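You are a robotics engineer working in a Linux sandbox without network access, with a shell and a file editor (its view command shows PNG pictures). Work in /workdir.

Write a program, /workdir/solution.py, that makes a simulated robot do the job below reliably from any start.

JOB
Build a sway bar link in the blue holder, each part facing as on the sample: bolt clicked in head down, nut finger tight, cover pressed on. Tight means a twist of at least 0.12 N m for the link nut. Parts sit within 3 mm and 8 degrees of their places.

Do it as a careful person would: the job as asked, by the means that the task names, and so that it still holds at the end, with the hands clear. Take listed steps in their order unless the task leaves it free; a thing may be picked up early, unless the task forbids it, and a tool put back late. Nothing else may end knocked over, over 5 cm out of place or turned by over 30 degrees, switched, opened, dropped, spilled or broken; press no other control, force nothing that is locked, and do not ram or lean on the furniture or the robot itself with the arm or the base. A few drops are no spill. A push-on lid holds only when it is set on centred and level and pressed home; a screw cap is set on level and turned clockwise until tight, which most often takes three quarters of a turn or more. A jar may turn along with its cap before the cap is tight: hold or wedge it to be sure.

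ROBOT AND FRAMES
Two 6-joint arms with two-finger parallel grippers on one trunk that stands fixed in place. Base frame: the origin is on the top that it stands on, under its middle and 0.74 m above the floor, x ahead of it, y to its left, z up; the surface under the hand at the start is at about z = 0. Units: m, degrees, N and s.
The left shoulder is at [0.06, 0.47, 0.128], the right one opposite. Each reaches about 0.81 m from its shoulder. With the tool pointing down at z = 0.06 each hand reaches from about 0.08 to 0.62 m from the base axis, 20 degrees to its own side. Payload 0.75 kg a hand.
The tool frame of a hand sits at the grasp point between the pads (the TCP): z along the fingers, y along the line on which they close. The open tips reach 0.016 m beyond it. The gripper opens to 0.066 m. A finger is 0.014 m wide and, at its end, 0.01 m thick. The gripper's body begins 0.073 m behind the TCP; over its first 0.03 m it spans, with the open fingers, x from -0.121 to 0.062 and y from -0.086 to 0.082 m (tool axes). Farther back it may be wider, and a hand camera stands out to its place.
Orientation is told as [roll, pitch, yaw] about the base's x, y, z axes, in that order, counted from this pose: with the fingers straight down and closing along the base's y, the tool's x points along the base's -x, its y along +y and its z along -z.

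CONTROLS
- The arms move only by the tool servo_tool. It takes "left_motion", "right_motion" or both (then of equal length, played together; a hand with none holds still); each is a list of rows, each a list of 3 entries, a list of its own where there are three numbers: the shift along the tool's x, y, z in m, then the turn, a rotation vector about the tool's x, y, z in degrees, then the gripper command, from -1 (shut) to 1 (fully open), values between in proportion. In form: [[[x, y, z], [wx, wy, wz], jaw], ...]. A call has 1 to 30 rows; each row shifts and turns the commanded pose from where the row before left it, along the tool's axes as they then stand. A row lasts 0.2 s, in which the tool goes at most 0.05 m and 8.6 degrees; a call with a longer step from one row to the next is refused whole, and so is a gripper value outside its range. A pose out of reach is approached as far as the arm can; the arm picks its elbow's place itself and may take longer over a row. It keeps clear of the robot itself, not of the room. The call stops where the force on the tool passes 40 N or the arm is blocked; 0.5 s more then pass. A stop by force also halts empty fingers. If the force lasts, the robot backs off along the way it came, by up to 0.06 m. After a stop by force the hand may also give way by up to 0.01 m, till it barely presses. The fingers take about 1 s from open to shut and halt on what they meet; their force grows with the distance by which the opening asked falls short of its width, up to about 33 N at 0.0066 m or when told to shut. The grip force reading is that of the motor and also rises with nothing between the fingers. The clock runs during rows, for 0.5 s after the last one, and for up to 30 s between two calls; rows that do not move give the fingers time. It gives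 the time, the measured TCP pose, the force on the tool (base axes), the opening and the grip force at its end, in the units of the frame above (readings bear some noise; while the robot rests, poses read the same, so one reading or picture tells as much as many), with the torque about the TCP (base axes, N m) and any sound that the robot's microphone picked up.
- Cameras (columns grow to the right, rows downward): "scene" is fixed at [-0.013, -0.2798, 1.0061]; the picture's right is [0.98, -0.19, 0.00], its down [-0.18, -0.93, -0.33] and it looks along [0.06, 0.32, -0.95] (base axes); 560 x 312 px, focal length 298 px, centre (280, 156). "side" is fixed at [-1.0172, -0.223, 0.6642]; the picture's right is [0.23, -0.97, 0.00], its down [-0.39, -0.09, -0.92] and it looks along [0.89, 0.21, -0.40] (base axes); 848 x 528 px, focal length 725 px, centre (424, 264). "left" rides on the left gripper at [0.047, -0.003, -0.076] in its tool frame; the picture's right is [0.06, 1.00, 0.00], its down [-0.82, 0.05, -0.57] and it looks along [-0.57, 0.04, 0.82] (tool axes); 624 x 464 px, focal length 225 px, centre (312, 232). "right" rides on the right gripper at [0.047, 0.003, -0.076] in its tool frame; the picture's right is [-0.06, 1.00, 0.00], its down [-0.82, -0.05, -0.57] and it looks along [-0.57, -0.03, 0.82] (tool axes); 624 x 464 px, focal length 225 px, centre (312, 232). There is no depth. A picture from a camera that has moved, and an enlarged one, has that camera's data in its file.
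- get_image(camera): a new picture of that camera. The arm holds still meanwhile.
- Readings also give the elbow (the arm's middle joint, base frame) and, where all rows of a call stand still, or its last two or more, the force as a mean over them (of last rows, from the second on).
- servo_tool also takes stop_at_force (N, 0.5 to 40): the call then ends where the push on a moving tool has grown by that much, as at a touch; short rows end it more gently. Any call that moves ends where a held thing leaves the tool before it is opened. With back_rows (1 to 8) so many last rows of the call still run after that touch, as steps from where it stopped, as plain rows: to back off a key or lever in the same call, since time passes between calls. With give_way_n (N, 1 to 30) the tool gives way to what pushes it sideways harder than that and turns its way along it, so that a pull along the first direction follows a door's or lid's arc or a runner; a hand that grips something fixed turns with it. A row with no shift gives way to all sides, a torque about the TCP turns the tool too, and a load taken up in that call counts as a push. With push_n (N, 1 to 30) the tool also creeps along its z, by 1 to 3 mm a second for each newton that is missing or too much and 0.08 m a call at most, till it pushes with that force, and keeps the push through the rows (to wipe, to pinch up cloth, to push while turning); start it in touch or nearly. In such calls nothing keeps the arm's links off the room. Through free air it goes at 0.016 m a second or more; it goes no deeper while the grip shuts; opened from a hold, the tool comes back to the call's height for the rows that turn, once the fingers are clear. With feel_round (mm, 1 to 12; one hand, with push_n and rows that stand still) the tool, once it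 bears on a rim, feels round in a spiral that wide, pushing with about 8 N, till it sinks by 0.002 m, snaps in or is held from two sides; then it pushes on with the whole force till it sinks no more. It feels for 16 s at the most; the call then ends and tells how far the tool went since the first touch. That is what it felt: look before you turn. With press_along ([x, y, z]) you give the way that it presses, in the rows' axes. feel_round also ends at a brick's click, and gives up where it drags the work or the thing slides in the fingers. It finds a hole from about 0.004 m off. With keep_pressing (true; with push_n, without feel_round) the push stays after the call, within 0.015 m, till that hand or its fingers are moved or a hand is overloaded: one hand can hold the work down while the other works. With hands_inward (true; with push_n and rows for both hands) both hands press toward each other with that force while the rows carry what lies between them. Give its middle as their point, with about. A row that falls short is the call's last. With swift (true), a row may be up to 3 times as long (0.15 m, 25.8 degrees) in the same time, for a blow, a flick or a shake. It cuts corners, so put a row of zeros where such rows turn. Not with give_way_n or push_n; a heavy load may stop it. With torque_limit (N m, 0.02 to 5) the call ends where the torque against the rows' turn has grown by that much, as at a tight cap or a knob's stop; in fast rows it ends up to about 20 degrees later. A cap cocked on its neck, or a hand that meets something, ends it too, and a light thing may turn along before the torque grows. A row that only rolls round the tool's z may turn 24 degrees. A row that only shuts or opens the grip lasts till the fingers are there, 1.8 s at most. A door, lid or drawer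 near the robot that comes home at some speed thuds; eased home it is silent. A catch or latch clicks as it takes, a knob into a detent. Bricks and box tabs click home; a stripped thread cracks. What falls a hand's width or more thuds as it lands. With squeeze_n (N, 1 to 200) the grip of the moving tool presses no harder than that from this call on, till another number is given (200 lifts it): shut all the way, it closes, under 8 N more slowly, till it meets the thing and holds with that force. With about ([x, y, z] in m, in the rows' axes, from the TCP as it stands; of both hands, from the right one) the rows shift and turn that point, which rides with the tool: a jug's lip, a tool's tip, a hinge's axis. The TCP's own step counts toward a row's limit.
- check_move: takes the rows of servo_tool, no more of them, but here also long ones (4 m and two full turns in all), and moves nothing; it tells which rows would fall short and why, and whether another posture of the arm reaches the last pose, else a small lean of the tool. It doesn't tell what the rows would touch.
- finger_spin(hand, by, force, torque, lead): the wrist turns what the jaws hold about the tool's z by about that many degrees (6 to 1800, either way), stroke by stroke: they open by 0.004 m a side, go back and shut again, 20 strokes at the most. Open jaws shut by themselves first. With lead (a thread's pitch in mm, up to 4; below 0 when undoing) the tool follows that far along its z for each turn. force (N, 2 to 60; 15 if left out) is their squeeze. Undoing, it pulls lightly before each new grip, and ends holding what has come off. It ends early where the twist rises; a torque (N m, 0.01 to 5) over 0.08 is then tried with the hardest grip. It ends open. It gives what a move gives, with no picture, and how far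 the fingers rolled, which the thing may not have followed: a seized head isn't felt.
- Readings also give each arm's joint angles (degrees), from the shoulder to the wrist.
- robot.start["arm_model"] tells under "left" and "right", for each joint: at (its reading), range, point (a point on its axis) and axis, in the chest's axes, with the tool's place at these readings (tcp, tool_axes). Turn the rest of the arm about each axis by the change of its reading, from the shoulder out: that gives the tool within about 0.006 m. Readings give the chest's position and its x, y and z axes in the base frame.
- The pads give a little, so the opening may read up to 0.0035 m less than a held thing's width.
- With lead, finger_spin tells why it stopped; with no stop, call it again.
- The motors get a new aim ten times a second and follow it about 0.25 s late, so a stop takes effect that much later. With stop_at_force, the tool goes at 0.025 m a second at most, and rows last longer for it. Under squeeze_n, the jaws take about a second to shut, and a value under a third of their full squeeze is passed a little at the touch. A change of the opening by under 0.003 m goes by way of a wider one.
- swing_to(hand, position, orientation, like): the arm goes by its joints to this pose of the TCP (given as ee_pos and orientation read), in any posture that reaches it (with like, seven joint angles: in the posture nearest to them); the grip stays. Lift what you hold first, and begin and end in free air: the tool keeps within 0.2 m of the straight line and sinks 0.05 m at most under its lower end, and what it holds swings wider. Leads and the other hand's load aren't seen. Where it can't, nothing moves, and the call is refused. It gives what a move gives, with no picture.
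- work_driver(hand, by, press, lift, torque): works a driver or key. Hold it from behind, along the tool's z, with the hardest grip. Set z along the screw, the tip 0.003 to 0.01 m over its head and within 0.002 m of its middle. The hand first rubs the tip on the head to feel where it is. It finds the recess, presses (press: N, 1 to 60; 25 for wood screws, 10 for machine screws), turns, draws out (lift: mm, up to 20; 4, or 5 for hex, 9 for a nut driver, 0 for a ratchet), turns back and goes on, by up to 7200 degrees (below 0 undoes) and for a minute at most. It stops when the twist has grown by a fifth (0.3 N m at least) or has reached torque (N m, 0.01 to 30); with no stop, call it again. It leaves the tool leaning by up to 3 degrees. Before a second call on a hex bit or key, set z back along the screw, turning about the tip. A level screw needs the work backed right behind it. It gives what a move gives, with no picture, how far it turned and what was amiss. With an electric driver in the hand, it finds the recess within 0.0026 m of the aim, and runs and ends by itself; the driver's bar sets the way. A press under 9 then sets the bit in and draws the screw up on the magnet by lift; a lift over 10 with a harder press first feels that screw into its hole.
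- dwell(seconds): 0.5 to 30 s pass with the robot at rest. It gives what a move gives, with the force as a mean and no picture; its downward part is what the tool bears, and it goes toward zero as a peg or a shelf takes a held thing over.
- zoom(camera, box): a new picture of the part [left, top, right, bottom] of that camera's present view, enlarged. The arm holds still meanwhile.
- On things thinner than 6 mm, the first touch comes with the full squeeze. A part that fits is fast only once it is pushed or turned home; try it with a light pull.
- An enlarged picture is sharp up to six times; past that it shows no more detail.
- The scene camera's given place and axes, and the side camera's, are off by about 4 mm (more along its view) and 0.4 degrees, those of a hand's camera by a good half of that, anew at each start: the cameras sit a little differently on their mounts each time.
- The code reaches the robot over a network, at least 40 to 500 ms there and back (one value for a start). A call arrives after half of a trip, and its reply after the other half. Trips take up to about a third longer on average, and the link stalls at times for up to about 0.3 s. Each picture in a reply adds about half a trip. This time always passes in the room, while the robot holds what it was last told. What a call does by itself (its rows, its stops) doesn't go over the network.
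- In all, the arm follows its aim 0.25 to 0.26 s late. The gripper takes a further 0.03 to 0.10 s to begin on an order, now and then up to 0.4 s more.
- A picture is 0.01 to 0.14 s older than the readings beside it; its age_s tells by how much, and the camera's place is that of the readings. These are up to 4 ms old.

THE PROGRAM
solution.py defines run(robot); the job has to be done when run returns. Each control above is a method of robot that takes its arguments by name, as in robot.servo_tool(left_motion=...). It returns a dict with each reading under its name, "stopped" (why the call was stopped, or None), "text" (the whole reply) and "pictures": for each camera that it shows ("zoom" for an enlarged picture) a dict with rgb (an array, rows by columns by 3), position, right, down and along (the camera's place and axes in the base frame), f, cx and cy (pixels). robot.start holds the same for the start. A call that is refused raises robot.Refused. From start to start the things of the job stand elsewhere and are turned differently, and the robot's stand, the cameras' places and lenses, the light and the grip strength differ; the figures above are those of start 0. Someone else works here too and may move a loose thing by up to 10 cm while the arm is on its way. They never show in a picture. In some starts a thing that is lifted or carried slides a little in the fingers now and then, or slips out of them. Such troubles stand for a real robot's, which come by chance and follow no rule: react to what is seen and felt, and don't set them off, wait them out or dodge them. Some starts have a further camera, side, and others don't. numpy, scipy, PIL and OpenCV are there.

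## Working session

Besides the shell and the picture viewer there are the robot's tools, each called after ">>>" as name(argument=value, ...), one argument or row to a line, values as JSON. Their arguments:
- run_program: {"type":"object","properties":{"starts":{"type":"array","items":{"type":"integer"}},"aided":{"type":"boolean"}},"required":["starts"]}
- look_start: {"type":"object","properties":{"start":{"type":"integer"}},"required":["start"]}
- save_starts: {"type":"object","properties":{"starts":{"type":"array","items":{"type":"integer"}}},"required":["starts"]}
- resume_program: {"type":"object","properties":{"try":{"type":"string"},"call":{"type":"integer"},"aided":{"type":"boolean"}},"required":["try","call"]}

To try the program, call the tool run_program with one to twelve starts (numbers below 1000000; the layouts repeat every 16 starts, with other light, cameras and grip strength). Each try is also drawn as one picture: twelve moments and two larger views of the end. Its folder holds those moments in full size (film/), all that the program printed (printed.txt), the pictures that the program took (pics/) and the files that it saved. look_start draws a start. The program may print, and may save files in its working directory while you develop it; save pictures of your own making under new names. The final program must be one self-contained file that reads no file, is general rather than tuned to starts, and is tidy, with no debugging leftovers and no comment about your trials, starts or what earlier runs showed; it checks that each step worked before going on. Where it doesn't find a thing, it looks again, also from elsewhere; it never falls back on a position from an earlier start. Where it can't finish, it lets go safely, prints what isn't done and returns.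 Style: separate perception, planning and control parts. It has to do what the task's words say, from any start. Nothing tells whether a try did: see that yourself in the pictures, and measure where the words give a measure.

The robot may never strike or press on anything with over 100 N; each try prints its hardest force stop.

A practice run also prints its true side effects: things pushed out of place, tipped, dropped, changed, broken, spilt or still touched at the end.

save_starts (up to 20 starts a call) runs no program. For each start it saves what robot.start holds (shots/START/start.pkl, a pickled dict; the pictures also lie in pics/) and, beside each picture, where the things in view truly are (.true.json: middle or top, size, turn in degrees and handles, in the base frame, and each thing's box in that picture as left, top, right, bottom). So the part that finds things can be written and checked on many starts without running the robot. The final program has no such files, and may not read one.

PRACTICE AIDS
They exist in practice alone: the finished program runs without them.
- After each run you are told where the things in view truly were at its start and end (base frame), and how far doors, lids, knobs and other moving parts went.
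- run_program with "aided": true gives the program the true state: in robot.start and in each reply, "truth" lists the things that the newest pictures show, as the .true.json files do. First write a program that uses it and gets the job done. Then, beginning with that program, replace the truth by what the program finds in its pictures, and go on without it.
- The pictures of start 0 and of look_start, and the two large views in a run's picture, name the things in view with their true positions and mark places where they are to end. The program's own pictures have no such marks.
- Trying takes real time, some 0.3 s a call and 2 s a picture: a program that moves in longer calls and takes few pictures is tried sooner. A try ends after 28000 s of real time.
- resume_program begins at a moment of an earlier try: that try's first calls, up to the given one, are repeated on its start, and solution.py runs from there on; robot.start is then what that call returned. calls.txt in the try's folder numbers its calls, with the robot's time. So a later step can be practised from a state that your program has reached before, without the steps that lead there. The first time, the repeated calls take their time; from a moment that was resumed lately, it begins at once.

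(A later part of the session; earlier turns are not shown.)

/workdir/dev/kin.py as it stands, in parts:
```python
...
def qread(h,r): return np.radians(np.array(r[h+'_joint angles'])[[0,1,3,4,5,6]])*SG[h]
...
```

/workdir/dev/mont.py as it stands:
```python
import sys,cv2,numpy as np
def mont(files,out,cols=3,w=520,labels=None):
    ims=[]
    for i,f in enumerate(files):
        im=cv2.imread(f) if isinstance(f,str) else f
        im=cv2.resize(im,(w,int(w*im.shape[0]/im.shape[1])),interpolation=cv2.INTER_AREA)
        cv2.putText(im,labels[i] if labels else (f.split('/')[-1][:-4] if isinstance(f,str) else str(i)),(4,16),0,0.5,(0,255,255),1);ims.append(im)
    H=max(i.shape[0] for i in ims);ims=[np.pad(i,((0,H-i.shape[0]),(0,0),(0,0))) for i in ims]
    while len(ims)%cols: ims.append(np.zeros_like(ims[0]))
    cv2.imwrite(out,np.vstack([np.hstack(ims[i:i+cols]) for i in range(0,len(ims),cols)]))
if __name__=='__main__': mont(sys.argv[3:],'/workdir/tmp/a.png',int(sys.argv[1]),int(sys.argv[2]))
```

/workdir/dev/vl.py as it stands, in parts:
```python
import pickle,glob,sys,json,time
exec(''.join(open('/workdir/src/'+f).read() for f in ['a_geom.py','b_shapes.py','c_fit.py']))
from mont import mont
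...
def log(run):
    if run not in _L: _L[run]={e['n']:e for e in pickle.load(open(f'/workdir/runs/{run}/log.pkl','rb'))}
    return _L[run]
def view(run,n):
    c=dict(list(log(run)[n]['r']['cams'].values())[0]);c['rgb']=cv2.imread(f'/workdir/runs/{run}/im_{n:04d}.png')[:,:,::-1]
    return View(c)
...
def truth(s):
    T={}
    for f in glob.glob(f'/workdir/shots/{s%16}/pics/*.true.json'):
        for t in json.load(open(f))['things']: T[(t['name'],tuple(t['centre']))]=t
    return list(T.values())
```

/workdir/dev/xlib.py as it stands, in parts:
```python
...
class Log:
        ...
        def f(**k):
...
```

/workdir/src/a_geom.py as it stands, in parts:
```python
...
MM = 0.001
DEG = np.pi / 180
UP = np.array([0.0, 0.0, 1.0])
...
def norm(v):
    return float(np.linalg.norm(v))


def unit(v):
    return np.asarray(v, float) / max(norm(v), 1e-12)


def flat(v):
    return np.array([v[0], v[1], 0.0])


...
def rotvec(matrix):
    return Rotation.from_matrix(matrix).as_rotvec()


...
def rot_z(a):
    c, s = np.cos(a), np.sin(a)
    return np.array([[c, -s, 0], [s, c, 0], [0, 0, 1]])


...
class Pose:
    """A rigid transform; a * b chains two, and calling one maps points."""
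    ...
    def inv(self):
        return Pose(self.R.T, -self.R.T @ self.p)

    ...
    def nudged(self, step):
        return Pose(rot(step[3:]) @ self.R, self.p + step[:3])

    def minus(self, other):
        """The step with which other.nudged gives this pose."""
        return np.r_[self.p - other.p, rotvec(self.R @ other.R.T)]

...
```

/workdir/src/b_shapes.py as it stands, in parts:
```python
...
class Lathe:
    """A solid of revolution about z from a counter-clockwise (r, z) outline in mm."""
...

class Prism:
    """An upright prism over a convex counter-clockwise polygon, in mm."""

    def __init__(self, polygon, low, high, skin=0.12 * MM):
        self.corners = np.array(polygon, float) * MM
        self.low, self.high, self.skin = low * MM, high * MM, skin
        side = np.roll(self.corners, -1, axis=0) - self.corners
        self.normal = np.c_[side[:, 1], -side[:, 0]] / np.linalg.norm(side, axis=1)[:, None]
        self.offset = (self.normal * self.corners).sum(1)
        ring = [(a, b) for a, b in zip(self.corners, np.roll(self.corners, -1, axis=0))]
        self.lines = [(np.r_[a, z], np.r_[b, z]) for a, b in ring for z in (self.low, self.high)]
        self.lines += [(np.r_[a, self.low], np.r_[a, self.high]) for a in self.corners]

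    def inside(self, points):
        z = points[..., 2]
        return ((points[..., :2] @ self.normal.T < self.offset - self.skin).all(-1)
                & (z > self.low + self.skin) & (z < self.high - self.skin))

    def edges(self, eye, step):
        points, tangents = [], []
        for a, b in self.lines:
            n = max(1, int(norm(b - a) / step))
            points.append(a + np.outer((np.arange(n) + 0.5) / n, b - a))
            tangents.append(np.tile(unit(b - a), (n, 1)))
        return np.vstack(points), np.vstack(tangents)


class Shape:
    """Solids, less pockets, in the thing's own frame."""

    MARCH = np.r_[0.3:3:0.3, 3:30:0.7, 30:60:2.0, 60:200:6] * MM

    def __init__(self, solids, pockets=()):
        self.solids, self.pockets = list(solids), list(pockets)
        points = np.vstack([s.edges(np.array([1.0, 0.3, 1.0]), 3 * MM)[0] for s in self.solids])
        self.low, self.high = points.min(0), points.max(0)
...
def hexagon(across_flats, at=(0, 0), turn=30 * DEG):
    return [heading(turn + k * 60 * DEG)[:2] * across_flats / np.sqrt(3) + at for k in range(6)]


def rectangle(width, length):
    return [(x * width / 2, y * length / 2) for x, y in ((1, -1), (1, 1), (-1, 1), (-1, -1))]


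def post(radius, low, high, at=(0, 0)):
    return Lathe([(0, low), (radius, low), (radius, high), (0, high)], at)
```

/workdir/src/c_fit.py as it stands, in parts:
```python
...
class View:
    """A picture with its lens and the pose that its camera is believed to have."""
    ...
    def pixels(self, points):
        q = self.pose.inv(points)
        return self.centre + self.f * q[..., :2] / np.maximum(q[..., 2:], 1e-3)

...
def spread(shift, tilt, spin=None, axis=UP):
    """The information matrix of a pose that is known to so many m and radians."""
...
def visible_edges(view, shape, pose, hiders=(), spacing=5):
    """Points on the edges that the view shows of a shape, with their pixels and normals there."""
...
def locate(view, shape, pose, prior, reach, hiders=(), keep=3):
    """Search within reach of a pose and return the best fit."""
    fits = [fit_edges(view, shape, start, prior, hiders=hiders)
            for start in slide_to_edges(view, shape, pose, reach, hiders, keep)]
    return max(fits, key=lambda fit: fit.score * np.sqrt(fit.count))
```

View /workdir/tmp/a.png

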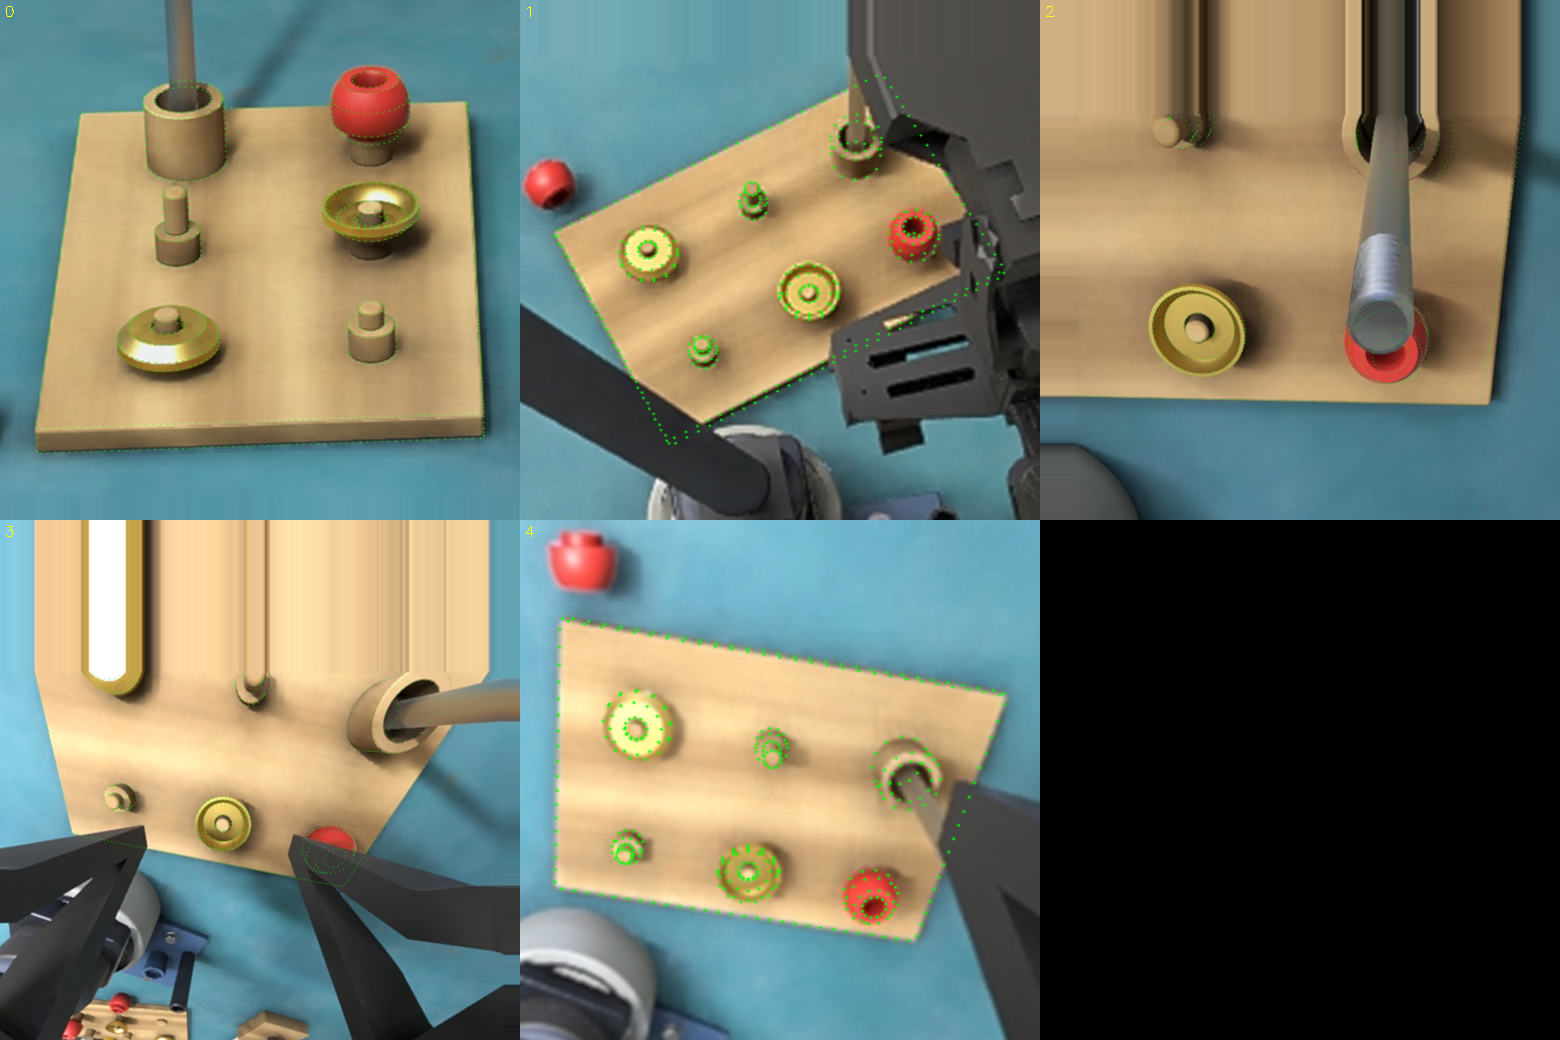

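```bash
cd /workdir/dev; cat > ../src/d_models.py <<'E'


# ======================================================================
# Perception: the things of the job (sizes in mm, z along each part's axis)
# ======================================================================

def bore(radius, low, high):
    pocket = post(radius, low, high)
    pocket.solid = cv2.dilate(pocket.solid.astype(np.uint8), np.ones((5, 5))).astype(bool)
    return pocket


def peg(at, top):
    return Lathe([(0, 9), (7.5, 9), (7.5, 19), (4, 19), (4, top), (0, top)], at)


WASHER = Shape([Lathe([(5.25, -3.5), (12.1, -3.5), (16, 0.45), (16, 3.3), (14.78, 3.3), (11.83, -1.7),
                       (5.25, -1.7)])])
BUSHING = Shape([Lathe([(6.37, -10), (10.2, -10), (12.73, -6), (13.5, -2.6), (13.5, 4.1), (12.7, 5.5),
                        (8.63, 5.5), (8.63, 9.5), (8.2, 10), (6.1, 10), (5.4, 8), (5.4, -8)], crease=48 * DEG)])
SPACER = Shape([Lathe([(5.1, -27.5), (7.5, -27.5), (7.5, 27.5), (5.1, 27.5)])])
COVER = Shape([Lathe([(10.5, -8.5), (12.5, -8.5), (12.5, 6.9), (11.05, 8.3), (0, 8.3), (0, 6), (10.5, 6)])])
NUT = Shape([Prism(hexagon(17), -4, 4)], [bore(5.4, -4, 4)])
BOLT = Shape([Prism(hexagon(16), -82, -75.6), Lathe([(0, -75.6), (5, -75.6), (5, 81), (4, 82), (0, 82)])])
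HOLDER = Shape([Prism(rectangle(70, 110), 0, 8), post(12, 8, 29)]
               + [post(7, 8, 9.3, (0, y)) for y in (-42.3, 42.3)]
               + [Prism(hexagon(10, (0, y), 0), 9.3, 14) for y in (-42.3, 42.3)],
               [Prism(hexagon(17.1, turn=0), 23, 29, skin=-0.05 * MM)])
BOARD = Shape([Prism(rectangle(140, 210), 0, 9)])
BOLT_BOARD = Shape(BOARD.solids + [Lathe([(10, 9), (14, 9), (14, 34), (10, 34)], (-30, 65)),
                                   peg((-30, 0), 33), peg((35, -65), 25)])
NUT_BOARD = Shape(BOARD.solids + [peg((-30, 0), 25), post(8, 9, 11.5, (35, -65))])
E
sed -i "s/'c_fit.py'\]/'c_fit.py','d_models.py']/" vl.py
cat > g6.py <<'E'
from vl import *
import kin
from scipy.optimize import least_squares
loaded=[Lathe([(10,19),(12.7,23),(13.5,26),(13.5,33),(12.7,35.5),(10,39.5),(6,39.5),(6,19)],(35,65),crease=50*DEG),Lathe([(5.25,19),(12.1,19),(16,23),(16,26),(14.7,26),(11.8,21),(5.25,21)],(35,0)),Lathe([(16,14),(16,17),(12.1,21),(5.25,21),(5.25,19),(11.8,19),(14.7,14)],(-30,-65))]
BB=Shape(BOLT_BOARD.solids+loaded);NB=Shape(NUT_BOARD.solids+loaded)
def things(s):
    T=truth(s);o={}
    w0=[t for t in T if t['name']=='dished washer' and t['tilt']==0]
    bolt=[t for t in T if 'link bolt' in t['name']][0];nut=[t for t in T if 'link nut' in t['name']][0]
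    for n,sh,t,a in (('bb',BB,bolt,0),('nb',NB,nut,180)):
        R=rot_z((t['yaw']+a)*DEG);o[n]=(sh,Pose(R,flat(t['centre'])-R@[-0.03,0.065,0]))
    return o
def holder_guess(s):
    v=View(pickle.load(open(f'../shots/{s}/start.pkl','rb'))['pictures']['scene'])
    hsv=cv2.cvtColor(v.rgb,cv2.COLOR_RGB2HSV);best=None
    return locate(v,HOLDER,Pose(None,[0.12,0,0]),spread([0.05,0.05,0.001],0.1*DEG,1*DEG),0.1,keep=8)
if __name__=='__main__':
  out={}
  for s in (0,7,13):
    run=f'004_start{s}';L=log(run);O=things(s);hf=holder_guess(s);O['h']=(HOLDER,hf.pose);print(hf.pose.p,hf.score)
    ns=[n for n in L if L[n]['fn']=='get_image'];V=[view(run,n) for n in ns]
    m=np.percentile(np.stack([v.rgb.mean(2) for v in V]),85,axis=0)<85;m=cv2.dilate(m.astype(np.uint8),np.ones((7,7)))>0
    obs=[]
    for i,v in enumerate(V):
        v.blind=m
        for k,(sh,po) in O.items():
            P,uv,_=visible_edges(v,sh,po)
            if len(P)<50 or v.pose.inv(po.p)[2]<0.05: continue
            fs=[locate(v,sh,Pose(rot_z(a*DEG)@po.R,po.p),spread(0.02,4*DEG),0.025) for a in (-3,0,3)];f=max(fs,key=lambda f:f.score)
            if f.score>0.42: obs.append((i,k,v.told.inv*f.pose,f.information,f.score))
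    print(s,[(i,k,round(sc,2)) for i,k,_,_,sc in obs])
    out[s]=dict(obs=[(i,k,(p.R,p.p),I) for i,k,p,I,_ in obs],told=[(v.told.R,v.told.p) for v in V],O={k:(o[1].R,o[1].p) for k,o in O.items()},rd=[L[n-1]['r'] for n in ns],cmd=[L[n-1]['cmd'] for n in ns])
  pickle.dump(out,open('cal.pkl','wb'))
E
time python3 g6.py
cat > g7.py <<'E'
from vl import *
import kin
from scipy.optimize import least_squares
D=pickle.load(open('cal.pkl','rb'))
def sq(I):
    w,V=np.linalg.eigh(I);return (V*np.sqrt(np.maximum(w,0))).T
for s,d in D.items():
    told=[Pose(*t) for t in d['told']];O={k:Pose(*o) for k,o in d['O'].items()};ks=list(O);obs=[(i,k,Pose(*p),sq(I)) for i,k,p,I in d['obs']]
    def res(x):
        ob={k:O[k].nudged(np.r_[x[3*j],x[3*j+1],0,0,0,x[3*j+2]]) for j,k in enumerate(ks)}
        cams=[t.nudged(x[9+6*i:15+6*i]) for i,t in enumerate(told)]
        return np.concatenate([W@(cams[i]*p).minus(ob[k]) for i,k,p,W in obs]+[x[:9]/[.0005,.0005,.005,.0005,.0005,.005,.01,.01,.0001],x[9:]/0.1])
    r=least_squares(res,np.zeros(9+6*len(told)),loss='soft_l1',max_nfev=15);x=r.x;sd=np.sqrt(np.diag(np.linalg.inv(r.jac.T@r.jac)))
    print(s,np.sqrt(np.mean(r.fun**2)),x[:9]*1000)
    for i,t in enumerate(told): print(np.round(np.degrees(kin.qread('left',d['rd'][i]))),x[9+6*i:12+6*i]*1000,x[12+6*i:15+6*i]/DEG,sd[12+6*i:15+6*i].max()/DEG)
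E
time python3 g7.py
```

```text
[ 0.07 -0.04 -0.02] 0.5094481581825318
0 [(0, 'bb', 0.67), (0, 'nb', 0.6), (0, 'h', 0.64), (1, 'bb', 0.72), (1, 'nb', 0.59), (1, 'h', 0.6), (2, 'bb', 0.92), (2, 'nb', 0.53), (2, 'h', 0.56), (3, 'bb', 0.67), (3, 'nb', 0.53), (3, 'h', 0.48), (4, 'bb', 0.63), (4, 'nb', 0.57), (4, 'h', 0.47), (5, 'bb', 0.64), (5, 'nb', 0.54), (5, 'h', 0.51), (6, 'bb', 0.63), (6, 'nb', 0.51), (6, 'h', 0.49), (7, 'bb', 0.61), (7, 'nb', 0.5), (7, 'h', 0.51), (8, 'bb', 0.6), (8, 'nb', 0.5), (9, 'bb', 0.64), (9, 'nb', 0.55), (9, 'h', 0.44), (10, 'bb', 0.71), (10, 'h', 0.48), (11, 'bb', 0.66), (11, 'nb', 0.57), (11, 'h', 0.59), (12, 'bb', 0.64), (12, 'nb', 0.75), (12, 'h', 0.55), (13, 'nb', 0.55), (13, 'h', 0.55), (14, 'bb', 0.87), (14, 'nb', 0.53), (14, 'h', 0.56)]
[ 0.07 -0.04  0.  ] 0.5213218810258812
7 [(0, 'bb', 0.66), (0, 'nb', 0.56), (0, 'h', 0.68), (1, 'bb', 0.66), (1, 'nb', 0.78), (1, 'h', 0.6), (2, 'bb', 0.92), (2, 'nb', 0.62), (2, 'h', 0.56), (3, 'bb', 0.74), (3, 'nb', 0.63), (3, 'h', 0.52), (4, 'bb', 0.68), (4, 'nb', 0.66), (4, 'h', 0.51), (5, 'bb', 0.66), (5, 'nb', 0.64), (5, 'h', 0.52), (6, 'bb', 0.67), (6, 'nb', 0.6), (6, 'h', 0.53), (7, 'bb', 0.61), (7, 'nb', 0.61), (7, 'h', 0.53), (8, 'bb', 0.6), (8, 'nb', 0.6), (8, 'h', 0.43), (9, 'bb', 0.67), (9, 'nb', 0.78), (9, 'h', 0.52), (10, 'bb', 0.6), (10, 'h', 0.52), (11, 'bb', 0.68), (11, 'nb', 0.64), (11, 'h', 0.63), (12, 'h', 0.56), (13, 'bb', 0.82), (13, 'nb', 0.64), (13, 'h', 0.52), (14, 'bb', 0.57), (14, 'nb', 0.62), (14, 'h', 0.61)]
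[ 0.12 -0.05  0.  ] 0.432056886941155
13 [(0, 'bb', 0.59), (0, 'nb', 0.56), (0, 'h', 0.58), (1, 'bb', 0.59), (1, 'nb', 0.63), (1, 'h', 0.56), (2, 'bb', 0.66), (2, 'nb', 0.51), (2, 'h', 0.57), (3, 'bb', 0.75), (3, 'nb', 0.54), (3, 'h', 0.58), (4, 'bb', 0.67), (4, 'h', 0.54), (5, 'bb', 0.61), (5, 'nb', 0.54), (5, 'h', 0.57), (6, 'bb', 0.63), (6, 'nb', 0.53), (6, 'h', 0.58), (7, 'bb', 0.62), (7, 'nb', 0.52), (7, 'h', 0.47), (8, 'bb', 0.6), (8, 'nb', 0.5), (8, 'h', 0.46), (9, 'bb', 0.57), (9, 'nb', 0.85), (10, 'bb', 0.62), (10, 'h', 0.59), (11, 'bb', 0.61), (11, 'nb', 0.58), (11, 'h', 0.57), (12, 'bb', 0.6), (12, 'nb', 0.49), (12, 'h', 0.59), (13, 'bb', 0.75), (13, 'nb', 0.56), (13, 'h', 0.62), (14, 'bb', 0.7), (14, 'nb', 0.5), (14, 'h', 0.57)]
0 9.120058550949583 [ 12.23   4.23  -5.22  -4.31   7.72  -2.12   6.32 -11.37  -0.02]
[-79.  29.  44.  -0. 108. -79.] [-2.21  6.66  0.6 ] [0.17 0.06 0.06] 1.2256230214675858
[-79.  29.  44.  -0. 108. -39.] [-2.56  2.62  4.55] [-0.02  0.1  -0.03] 1.491764116639969
[-79.  29.  44.  -0. 108.   1.] [-5.11 -1.67 -0.56] [-0.04  0.09  0.01] 1.0755760596496862
[-76.  18.  63.   0. 101.  44.] [-5.69 -2.54  3.79] [-0.08  0.15  0.02] 1.132532630332863
[-69.   9.  75.   0.  98.  81.] [-5.89 -3.74  4.14] [-0.12  0.17  0.02] 1.3657960576800896
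[-72.  22.  57.   7. 121.  21.] [-1.24 -2.87  3.06] [-0.11  0.07  0.05] 0.8332408350237756
[-55. -20. 108. -11.  78.  36.] [-1.74 -8.64  8.26] [-0.29  0.12  0.1 ] 1.3037011422417417
[-80. -24. 108.   0.  97.  10.] [-1.57 -0.86  0.85] [-0.03  0.05  0.03] 1.5933637683214252
[-103.  -19.  104.    0.   96.  -33.] [ 2.86  5.42 -2.96] [ 0.16 -0.03  0.11] 2.0760106213750276
[-82. -16. 102.   0.  95. -51.] [1.03 3.44 0.91] [0.04 0.02 0.11] 1.4621596710821754
[-66.  -2.  87.   0.  96. -16.] [ 0.23 -4.95  1.8 ] [-0.1   0.02  0.07] 2.3879371019605085
[-77.  23.  53.   0. 105. -57.] [-2.21  3.34  3.46] [0.02 0.07 0.03] 1.3533932203550354
[-77.  22.  81.   0.  78. -57.] [ 6.2   1.52 -0.62] [ 0.   -0.04  0.21] 1.0529070835370233
[-77.  22.  81.   0.  78.   2.] [ 6.26 -2.22  2.7 ] [-0.09 -0.05  0.09] 1.2951229003646396
[-78.  23.  54.   0. 105.   2.] [-5.19 -2.24  0.43] [-0.07  0.1   0.01] 1.077434134182383
7 7.676924956192576 [-13.99   5.63   1.97  -9.03  -2.66   1.97 -10.86  -4.33   0.03]
[-79.  29.  44.  -0. 108. -79.] [6.78 0.37 0.78] [-0.04 -0.14 -0.03] 1.8020763597286387
[-79.  29.  44.   0. 108. -39.] [ 5.59 -1.37 -0.67] [ 0.04 -0.14  0.1 ] 1.3972222304946107
[-79.  29.  44.  -0. 109.   1.] [ 4.01 -4.31  1.09] [-0.08 -0.09  0.04] 0.8421248729013183
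[-75.  18.  63.   0. 102.  45.] [ 1.29 -0.33 -3.12] [ 0.03 -0.05 -0.02] 1.2961667984694472
[-69.   9.  75.   0.  98.  80.] [-0.99  3.58 -4.73] [ 0.15 -0.04 -0.03] 1.1512253829622021
[-72.  22.  57.   7. 121.  21.] [ 2.    1.64 -4.54] [ 0.11 -0.08  0.01] 0.8161693960259454
[-55. -20. 108. -12.  78.  36.] [ 1.54  6.51 -6.48] [ 0.23 -0.08 -0.05] 1.4978367103877126
[-79. -24. 108.  -0.  97.  11.] [ 3.09 -2.74 -0.8 ] [ 0.02 -0.09 -0.04] 0.8112589346246339
[-104.  -19.  105.    0.   96.  -33.] [ 0.63 -4.94  4.83] [-0.19 -0.06 -0.07] 1.2993048428606255
[-82. -16. 102.   0.  95. -51.] [ 5.42 -0.57  0.23] [ 0.01 -0.14  0.01] 1.4356746934840303
[-66.  -2.  87.   0.  96. -16.] [ 5.78  3.69 -4.5 ] [ 0.12 -0.14  0.01] 2.2097128131337476
[-78.  23.  54.  -0. 105. -57.] [ 7.43 -0.15 -0.6 ] [ 0.06 -0.17  0.06] 1.0931572427043967
[-77.  23.  80.  -0.  78. -57.] [-3.68  2.02 -1.89] [ 0.04  0.02 -0.04] 4.6055781289405795
[-77.  23.  81.   0.  78.   2.] [-2.9 -2.5 -2.9] [ 0.03  0.02 -0.15] 1.6384112427989053
[-78.  23.  54.  -0. 105.   2.] [ 3.73 -1.39  0.62] [-0.01 -0.08  0.04] 1.2319134659940043
13 3.5883754650570703 [-1.5   1.58  1.46  3.03 -2.13  0.56  4.67  1.35  0.02]
[-79.  29.  44.  -0. 108. -79.] [-0.86 -0.86 -0.13] [-0.01  0.02 -0.04] 0.32314035491947596
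[-79.  29.  44.  -0. 108. -39.] [-0.22 -0.06 -0.77] [ 0.    0.01 -0.01] 0.3445978201352977
[-79.  29.  44.  -0. 108.   1.] [ 0.39 -1.17 -0.62] [-0.02 -0.   -0.02] 0.65834939299181
[-75.  18.  62.  -0. 102.  45.] [ 1.06 -0.13 -0.1 ] [-0.   -0.02  0.  ] 0.7336068106399956
[-69.  10.  74.   0.  98.  81.] [ 0.76 -0.42  0.04] [-0.01 -0.01 -0.01] 0.7745243158955515
[-72.  22.  57.   7. 121.  20.] [-0.93  0.73 -0.06] [ 0.02  0.02 -0.02] 0.718512651876379
[-55. -20. 108. -11.  78.  36.] [ 0.9   1.02 -0.65] [ 0.03 -0.02  0.01] 0.6464442235507649
[-79. -24. 109.  -0.  97.  11.] [-1.58  0.17 -0.25] [ 0.01  0.03 -0.03] 0.43368672393786817
[-104.  -19.  104.    0.   96.  -34.] [-1.32 -1.14 -0.4 ] [-0.01  0.03 -0.04] 0.4209967017655916
[-81. -16. 102.  -0.  96. -51.] [-1.9   0.31 -0.86] [ 0.02  0.04 -0.04] 0.47721585409309564
[-66.  -2.  87.   0.  96. -17.] [-1.37  1.05 -0.1 ] [ 0.02  0.03 -0.01] 0.5836759716535488
[-77.  22.  54.   0. 104. -57.] [-0.56 -0.09 -0.71] [ 0.01  0.01 -0.03] 0.3220419263632735
[-78.  22.  81.   0.  78. -58.] [-0.93  0.17 -0.84] [ 0.02  0.01 -0.04] 0.3217774538432524
[-78.  22.  81.   0.  78.   2.] [-0.17 -0.52 -1.99] [ 0.01  0.01 -0.03] 0.7018473336984966
[-77.  22.  54.   0. 104.   3.] [ 0.47  0.02 -0.33] [ 0.   -0.01 -0.01] 0.4728884352253733
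real	3m15.648s
user	3m10.016s
sys	0m6.102s

real	0m16.471s
user	0m20.110s
sys	0m0.100s
```

```bash
cd /workdir/dev; cat > g7.py <<'E'
from vl import *
import kin
D=pickle.load(open('cal.pkl','rb'))
def sq(I):
    w,V=np.linalg.eigh(I);return (V*np.sqrt(np.maximum(w,0))).T
def gn(res,x,nb,its=12):
    for it in range(its):
        r=res(x);J=np.array([(res(x+1e-6*e)-r)/1e-6 for e in np.eye(len(x))]).T
        w=np.ones(len(r));n2=(r[:6*nb].reshape(-1,6)**2).sum(1);c=max(20,3000/3**it);w[:6*nb]=np.repeat(1/(1+n2/c),6)
        H=J.T@(J*w[:,None]);x=x-np.linalg.solve(H,J.T@(w*r))
    return x,np.sqrt(np.diag(np.linalg.inv(H))),n2
OUT={}
for s,d in D.items():
    told=[Pose(*t) for t in d['told']];O={k:Pose(*o) for k,o in d['O'].items()};ks=list(O);obs=[(i,k,Pose(*p),sq(I)) for i,k,p,I in d['obs']]
    O['h'].p[2]=0;O['h'].R=np.eye(3)
    def res(x):
        ob={k:O[k].nudged(np.r_[x[3*j],x[3*j+1],0,0,0,x[3*j+2]]) for j,k in enumerate(ks)}
        cams=[t.nudged(x[9+6*i:15+6*i]) for i,t in enumerate(told)]
        return np.concatenate([W@(cams[i]*p).minus(ob[k]) for i,k,p,W in obs]+[x[:9]/[.0003,.0003,.005,.0003,.0003,.005,.02,.02,.01],x[9:]/0.1])
    x,sd,n2=gn(res,np.zeros(9+6*len(told)),len(obs),9)
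    print(s,np.median(n2),x[:9]*1000,O['h'].p+[x[6],x[7],0])
    for i,t in enumerate(told): print(np.round(np.degrees(kin.qread('left',d['rd'][i]))),x[9+6*i:12+6*i]*1000,x[12+6*i:15+6*i]/DEG,round(sd[12+6*i:15+6*i].max()/DEG,2),[int(n) for n,o in zip(n2,obs) if o[0]==i])
    OUT[s]=x
pickle.dump(OUT,open('cal2.pkl','wb'))
E
time python3 g7.py
```

```text
0 9.075622815151847 [ -0.08   0.44  -0.37   0.08  -0.44  -7.89   3.91 -12.73   5.01] [ 0.07 -0.05  0.  ]
[-79.  29.  44.  -0. 108. -79.] [8.23 5.03 3.46] [-0.29  2.93  2.21] 0.26 [4, 1, 78]
[-79.  29.  44.  -0. 108. -39.] [5.97 3.7  2.33] [-0.68  2.78  2.17] 0.29 [87, 1, 44]
[-79.  29.  44.  -0. 108.   1.] [ 2.18  2.69 -2.55] [-0.96  2.83  2.32] 0.41 [277, 14, 62]
[-76.  18.  63.   0. 101.  44.] [-0.7   0.58 -0.13] [-0.54  3.07  2.5 ] 0.22 [0, 3, 32]
[-69.   9.  75.   0.  98.  81.] [-6.77  3.41  0.75] [-1.03  2.42  2.64] 0.24 [2, 0, 9]
[-72.  22.  57.   7. 121.  21.] [ 3.48  2.36 -1.34] [-0.77  2.48  2.35] 0.19 [0, 2, 33]
[-55. -20. 108. -11.  78.  36.] [-1.79 -2.74  0.41] [-1.91  3.47  2.55] 0.21 [1, 4, 14]
[-80. -24. 108.   0.  97.  10.] [-1.47  0.24 -0.16] [-0.46  3.27  2.66] 0.29 [2, 8, 17]
[-103.  -19.  104.    0.   96.  -33.] [2.01 1.79 0.92] [0.78 3.04 2.67] 0.3 [0, 2]
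[-82. -16. 102.   0.  95. -51.] [ 4.14  3.4  -0.07] [-0.58  3.16  2.51] 0.28 [3, 61, 142]
[-66.  -2.  87.   0.  96. -16.] [2.23 3.49 0.81] [-1.69  2.78  2.65] 0.3 [0, 4]
[-77.  23.  53.   0. 105. -57.] [7.15 3.17 3.28] [-0.39  2.94  2.3 ] 0.26 [4, 8, 54]
[-77.  22.  81.   0.  78. -57.] [ 8.48 -1.17  2.62] [-0.06  3.61  3.83] 0.32 [103, 108, 137]
[-77.  22.  81.   0.  78.   2.] [ 4.05 -2.61  3.35] [-0.13  2.99  3.37] 0.31 [2, 113]
[-78.  23.  54.   0. 105.   2.] [ 0.6   1.39 -0.38] [-0.81  2.73  2.52] 0.44 [208, 13, 33]
7 5.125600494879658 [ 0.06  0.23 -2.5  -0.06 -0.23  5.88  1.43 -5.96 -0.4 ] [ 0.07 -0.05  0.  ]
[-79.  29.  44.  -0. 108. -79.] [ 2.69 -1.17 -4.07] [-0.19 -3.18 -0.51] 0.32 [6, 606, 15]
[-79.  29.  44.   0. 108. -39.] [ 3.1  -6.17 -4.18] [ 0.09 -2.81 -0.47] 0.23 [2, 2, 97]
[-79.  29.  44.  -0. 109.   1.] [ 2.37 -8.58 -2.87] [ 0.15 -2.48 -0.61] 0.3 [70, 3, 69]
[-75.  18.  63.   0. 102.  45.] [-0.49 -7.79 -2.05] [ 0.38 -2.69 -0.94] 0.27 [0, 1, 29]
[-69.   9.  75.   0.  98.  80.] [-2.28 -7.37 -0.48] [ 0.96 -2.74 -1.17] 0.19 [2, 0, 12]
[-72.  22.  57.   7. 121.  21.] [-0.92 -6.72 -2.9 ] [ 0.55 -2.76 -0.75] 0.2 [0, 0, 20]
[-55. -20. 108. -12.  78.  36.] [ 3.29 -7.02 -1.76] [ 1.61 -2.93 -1.41] 0.22 [1, 3, 66]
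[-79. -24. 108.  -0.  97.  11.] [ 6.85 -6.87 -2.03] [ 0.15 -2.66 -1.21] 0.24 [1, 1, 9]
[-104.  -19.  105.    0.   96.  -33.] [ 8.54 -7.12 -2.27] [-1.4  -2.31 -1.41] 0.28 [0, 4, 591]
[-82. -16. 102.   0.  95. -51.] [10.98 -3.91 -2.81] [ 0.04 -2.52 -1.38] 0.22 [2, 122, 5]
[-66.  -2.  87.   0.  96. -16.] [ 2.46 -2.65 -4.44] [ 0.38 -3.49 -1.19] 0.44 [4, 14]
[-78.  23.  54.  -0. 105. -57.] [ 3.93 -5.31 -4.42] [ 0.3  -2.98 -0.67] 0.19 [1, 0, 94]
[-77.  23.  80.  -0.  78. -57.] [ 4.93 -5.51 -2.24] [ 0.83 -2.36 -2.2 ] 0.41 [0]
[-77.  23.  81.   0.  78.   2.] [ 1.06 -8.32  0.39] [ 0.65 -2.9  -2.31] 0.22 [101, 8, 349]
[-78.  23.  54.  -0. 105.   2.] [-1.09 -7.37 -2.81] [ 0.16 -3.12 -0.51] 0.33 [152, 1, 44]
13 5.526086680185082 [ 0.07  0.05  3.08 -0.08 -0.05  8.05  3.71  0.98  0.01] [ 0.12 -0.05  0.  ]
[-79.  29.  44.  -0. 108. -79.] [-1.49 -2.28 -2.12] [ 0.28 -0.04 -0.83] 0.2 [1, 3, 51]
[-79.  29.  44.  -0. 108. -39.] [-2.03 -1.11 -2.19] [ 0.2  -0.3  -0.76] 0.19 [3, 9, 34]
[-79.  29.  44.  -0. 108.   1.] [-0.08 -1.69 -2.14] [ 0.14 -0.25 -0.89] 0.34 [134, 4, 39]
[-75.  18.  62.  -0. 102.  45.] [-1.52 -1.   -1.27] [-0.03 -0.66 -0.74] 0.36 [23, 3, 24]
[-69.  10.  74.   0.  98.  81.] [ 0.39 -0.01 -1.66] [-0.38 -0.3  -0.74] 0.48 [2, 7]
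[-72.  22.  57.   7. 121.  20.] [-0.68 -0.42 -1.51] [ 0.08 -0.14 -0.81] 0.24 [3, 5, 24]
[-55. -20. 108. -11.  78.  36.] [-0.4  -0.41 -1.27] [ 0.05 -0.73 -0.52] 0.21 [2, 5, 30]
[-79. -24. 109.  -0.  97.  11.] [ 0.66 -0.8   0.51] [ 0.24 -0.07 -0.71] 0.22 [0, 5, 7]
[-104.  -19.  104.    0.   96.  -34.] [-0.53 -1.08  0.59] [ 0.31 -0.06 -0.83] 0.23 [1, 3, 6]
[-81. -16. 102.  -0.  96. -51.] [-0.59 -0.34 -2.68] [ 0.13 -0.08 -0.7 ] 0.35 [0, 335]
[-66.  -2.  87.   0.  96. -17.] [-0.79  1.86 -1.8 ] [-0.21 -0.23 -0.85] 0.36 [1, 1]
[-77.  22.  54.   0. 104. -57.] [-1.22 -1.98 -1.84] [ 0.31 -0.09 -0.8 ] 0.21 [2, 3, 42]
[-78.  22.  81.   0.  78. -58.] [-1.61 -0.6  -2.67] [ 0.29 -0.27 -0.77] 0.13 [3, 13, 75]
[-78.  22.  81.   0.  78.   2.] [-0.42 -1.07 -2.42] [ 0.18 -0.4  -0.89] 0.2 [880, 3, 38]
[-77.  22.  54.   0. 104.   3.] [-0.77 -1.19 -1.86] [ 0.15 -0.39 -0.74] 0.28 [19, 4, 26]
real	0m14.080s
user	0m17.343s
sys	0m0.096s
```

```bash
cd /workdir/dev; python3 - <<'E'
import re
s=open('../src/b_shapes.py').read()
a=s.index('class Prism:');b=s.index('class Shape:')
s=s[:a]+'''class Prism:
    """A convex solid between a counter-clockwise polygon at one height and the same or another one above, in mm."""

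    def __init__(self, polygon, low, high, top=None, skin=0.12 * MM):
        below = np.c_[polygon, np.full(len(polygon), low)] * MM
        above = np.c_[polygon if top is None else top, np.full(len(polygon), high)] * MM
        sides = np.cross(np.roll(below, -1, axis=0) - below, above - below)
        self.normal = np.vstack([sides / np.linalg.norm(sides, axis=1)[:, None], -UP, UP])
        self.offset = (self.normal * np.vstack([below, below[0], above[0]])).sum(1) - skin
        self.lines = list(zip(below, above))
        for ring in (below, above):
            self.lines += list(zip(ring, np.roll(ring, -1, axis=0)))

    def inside(self, points):
        return (points @ self.normal.T < self.offset).all(-1)

    def edges(self, eye, step):
        points, tangents = [], []
        for a, b in self.lines:
            n = max(1, int(norm(b - a) / step))
            points.append(a + np.outer((np.arange(n) + 0.5) / n, b - a))
            tangents.append(np.tile(unit(b - a), (n, 1)))
        return np.vstack(points), np.vstack(tangents)


'''+s[b:]
open('../src/b_shapes.py','w').write(s)
E
cat > g8.py <<'E'
from vl import *
import kin
R='005_start7';L=log(R)
d=pickle.load(open('../shots/7/start.pkl','rb'))
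def mount(d,h):
    m=d['arm_model'][h];T=Pose(np.array(m['tool_axes']).T,np.array(m['tcp'])+[0,0,0.128]);return T.inv*View(d['pictures'][h]).told
for s in range(4):
    d=pickle.load(open(f'../shots/{s}/start.pkl','rb'))
    for h in ('left','right'): M=mount(d,h);print(h,M.p*1000,rotvec(M.R)/DEG)
d=pickle.load(open('../shots/7/start.pkl','rb'));M=mount(d,'left')
ims=[]
for n in (15,21,27):
    v=view(R,n);v.pose=M;w=L[n-2]['r']['left_width'];print(w)
    im=cv2.resize(v.rgb[:,:,::-1],None,fx=2,fy=2);im=np.clip((im/255.)**0.6*255,0,255).astype(np.uint8)
    for s in (-1,1):
        for z in (0.016,0,-0.016):
            for x in (-0.007,0,0.007):
                u=v.pixels(np.array([x,s*w/2,z]))*2;cv2.circle(im,tuple(int(k) for k in u),3,(0,0,255) if z==0 else (0,255,0),-1)
    ims.append(im)
ims.append(np.clip((view(R,20).rgb[:,:,::-1]/255.)**0.6*255,0,255).astype(np.uint8))
mont(ims,'../tmp/a.png',2,750)
E
python3 g8.py
```

```text
left [ 47.12  -3.05 -75.69] [-28.02 -26.36  83.79]
right [ 47.49   4.02 -75.44] [-26.8  -28.46  90.38]
left [ 47.08  -2.78 -75.49] [-28.01 -26.49  83.62]
right [ 48.09   2.5  -75.2 ] [-26.79 -28.6   90.21]
left [ 46.81  -2.91 -75.41] [-28.07 -26.43  83.61]
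right [ 48.08   3.18 -75.44] [-26.86 -28.52  90.18]
left [ 47.04  -2.79 -75.45] [-28.08 -26.45  83.58]
right [ 48.03   2.48 -75.54] [-26.87 -28.54  90.18]
0.0659
0.033
0.01
```

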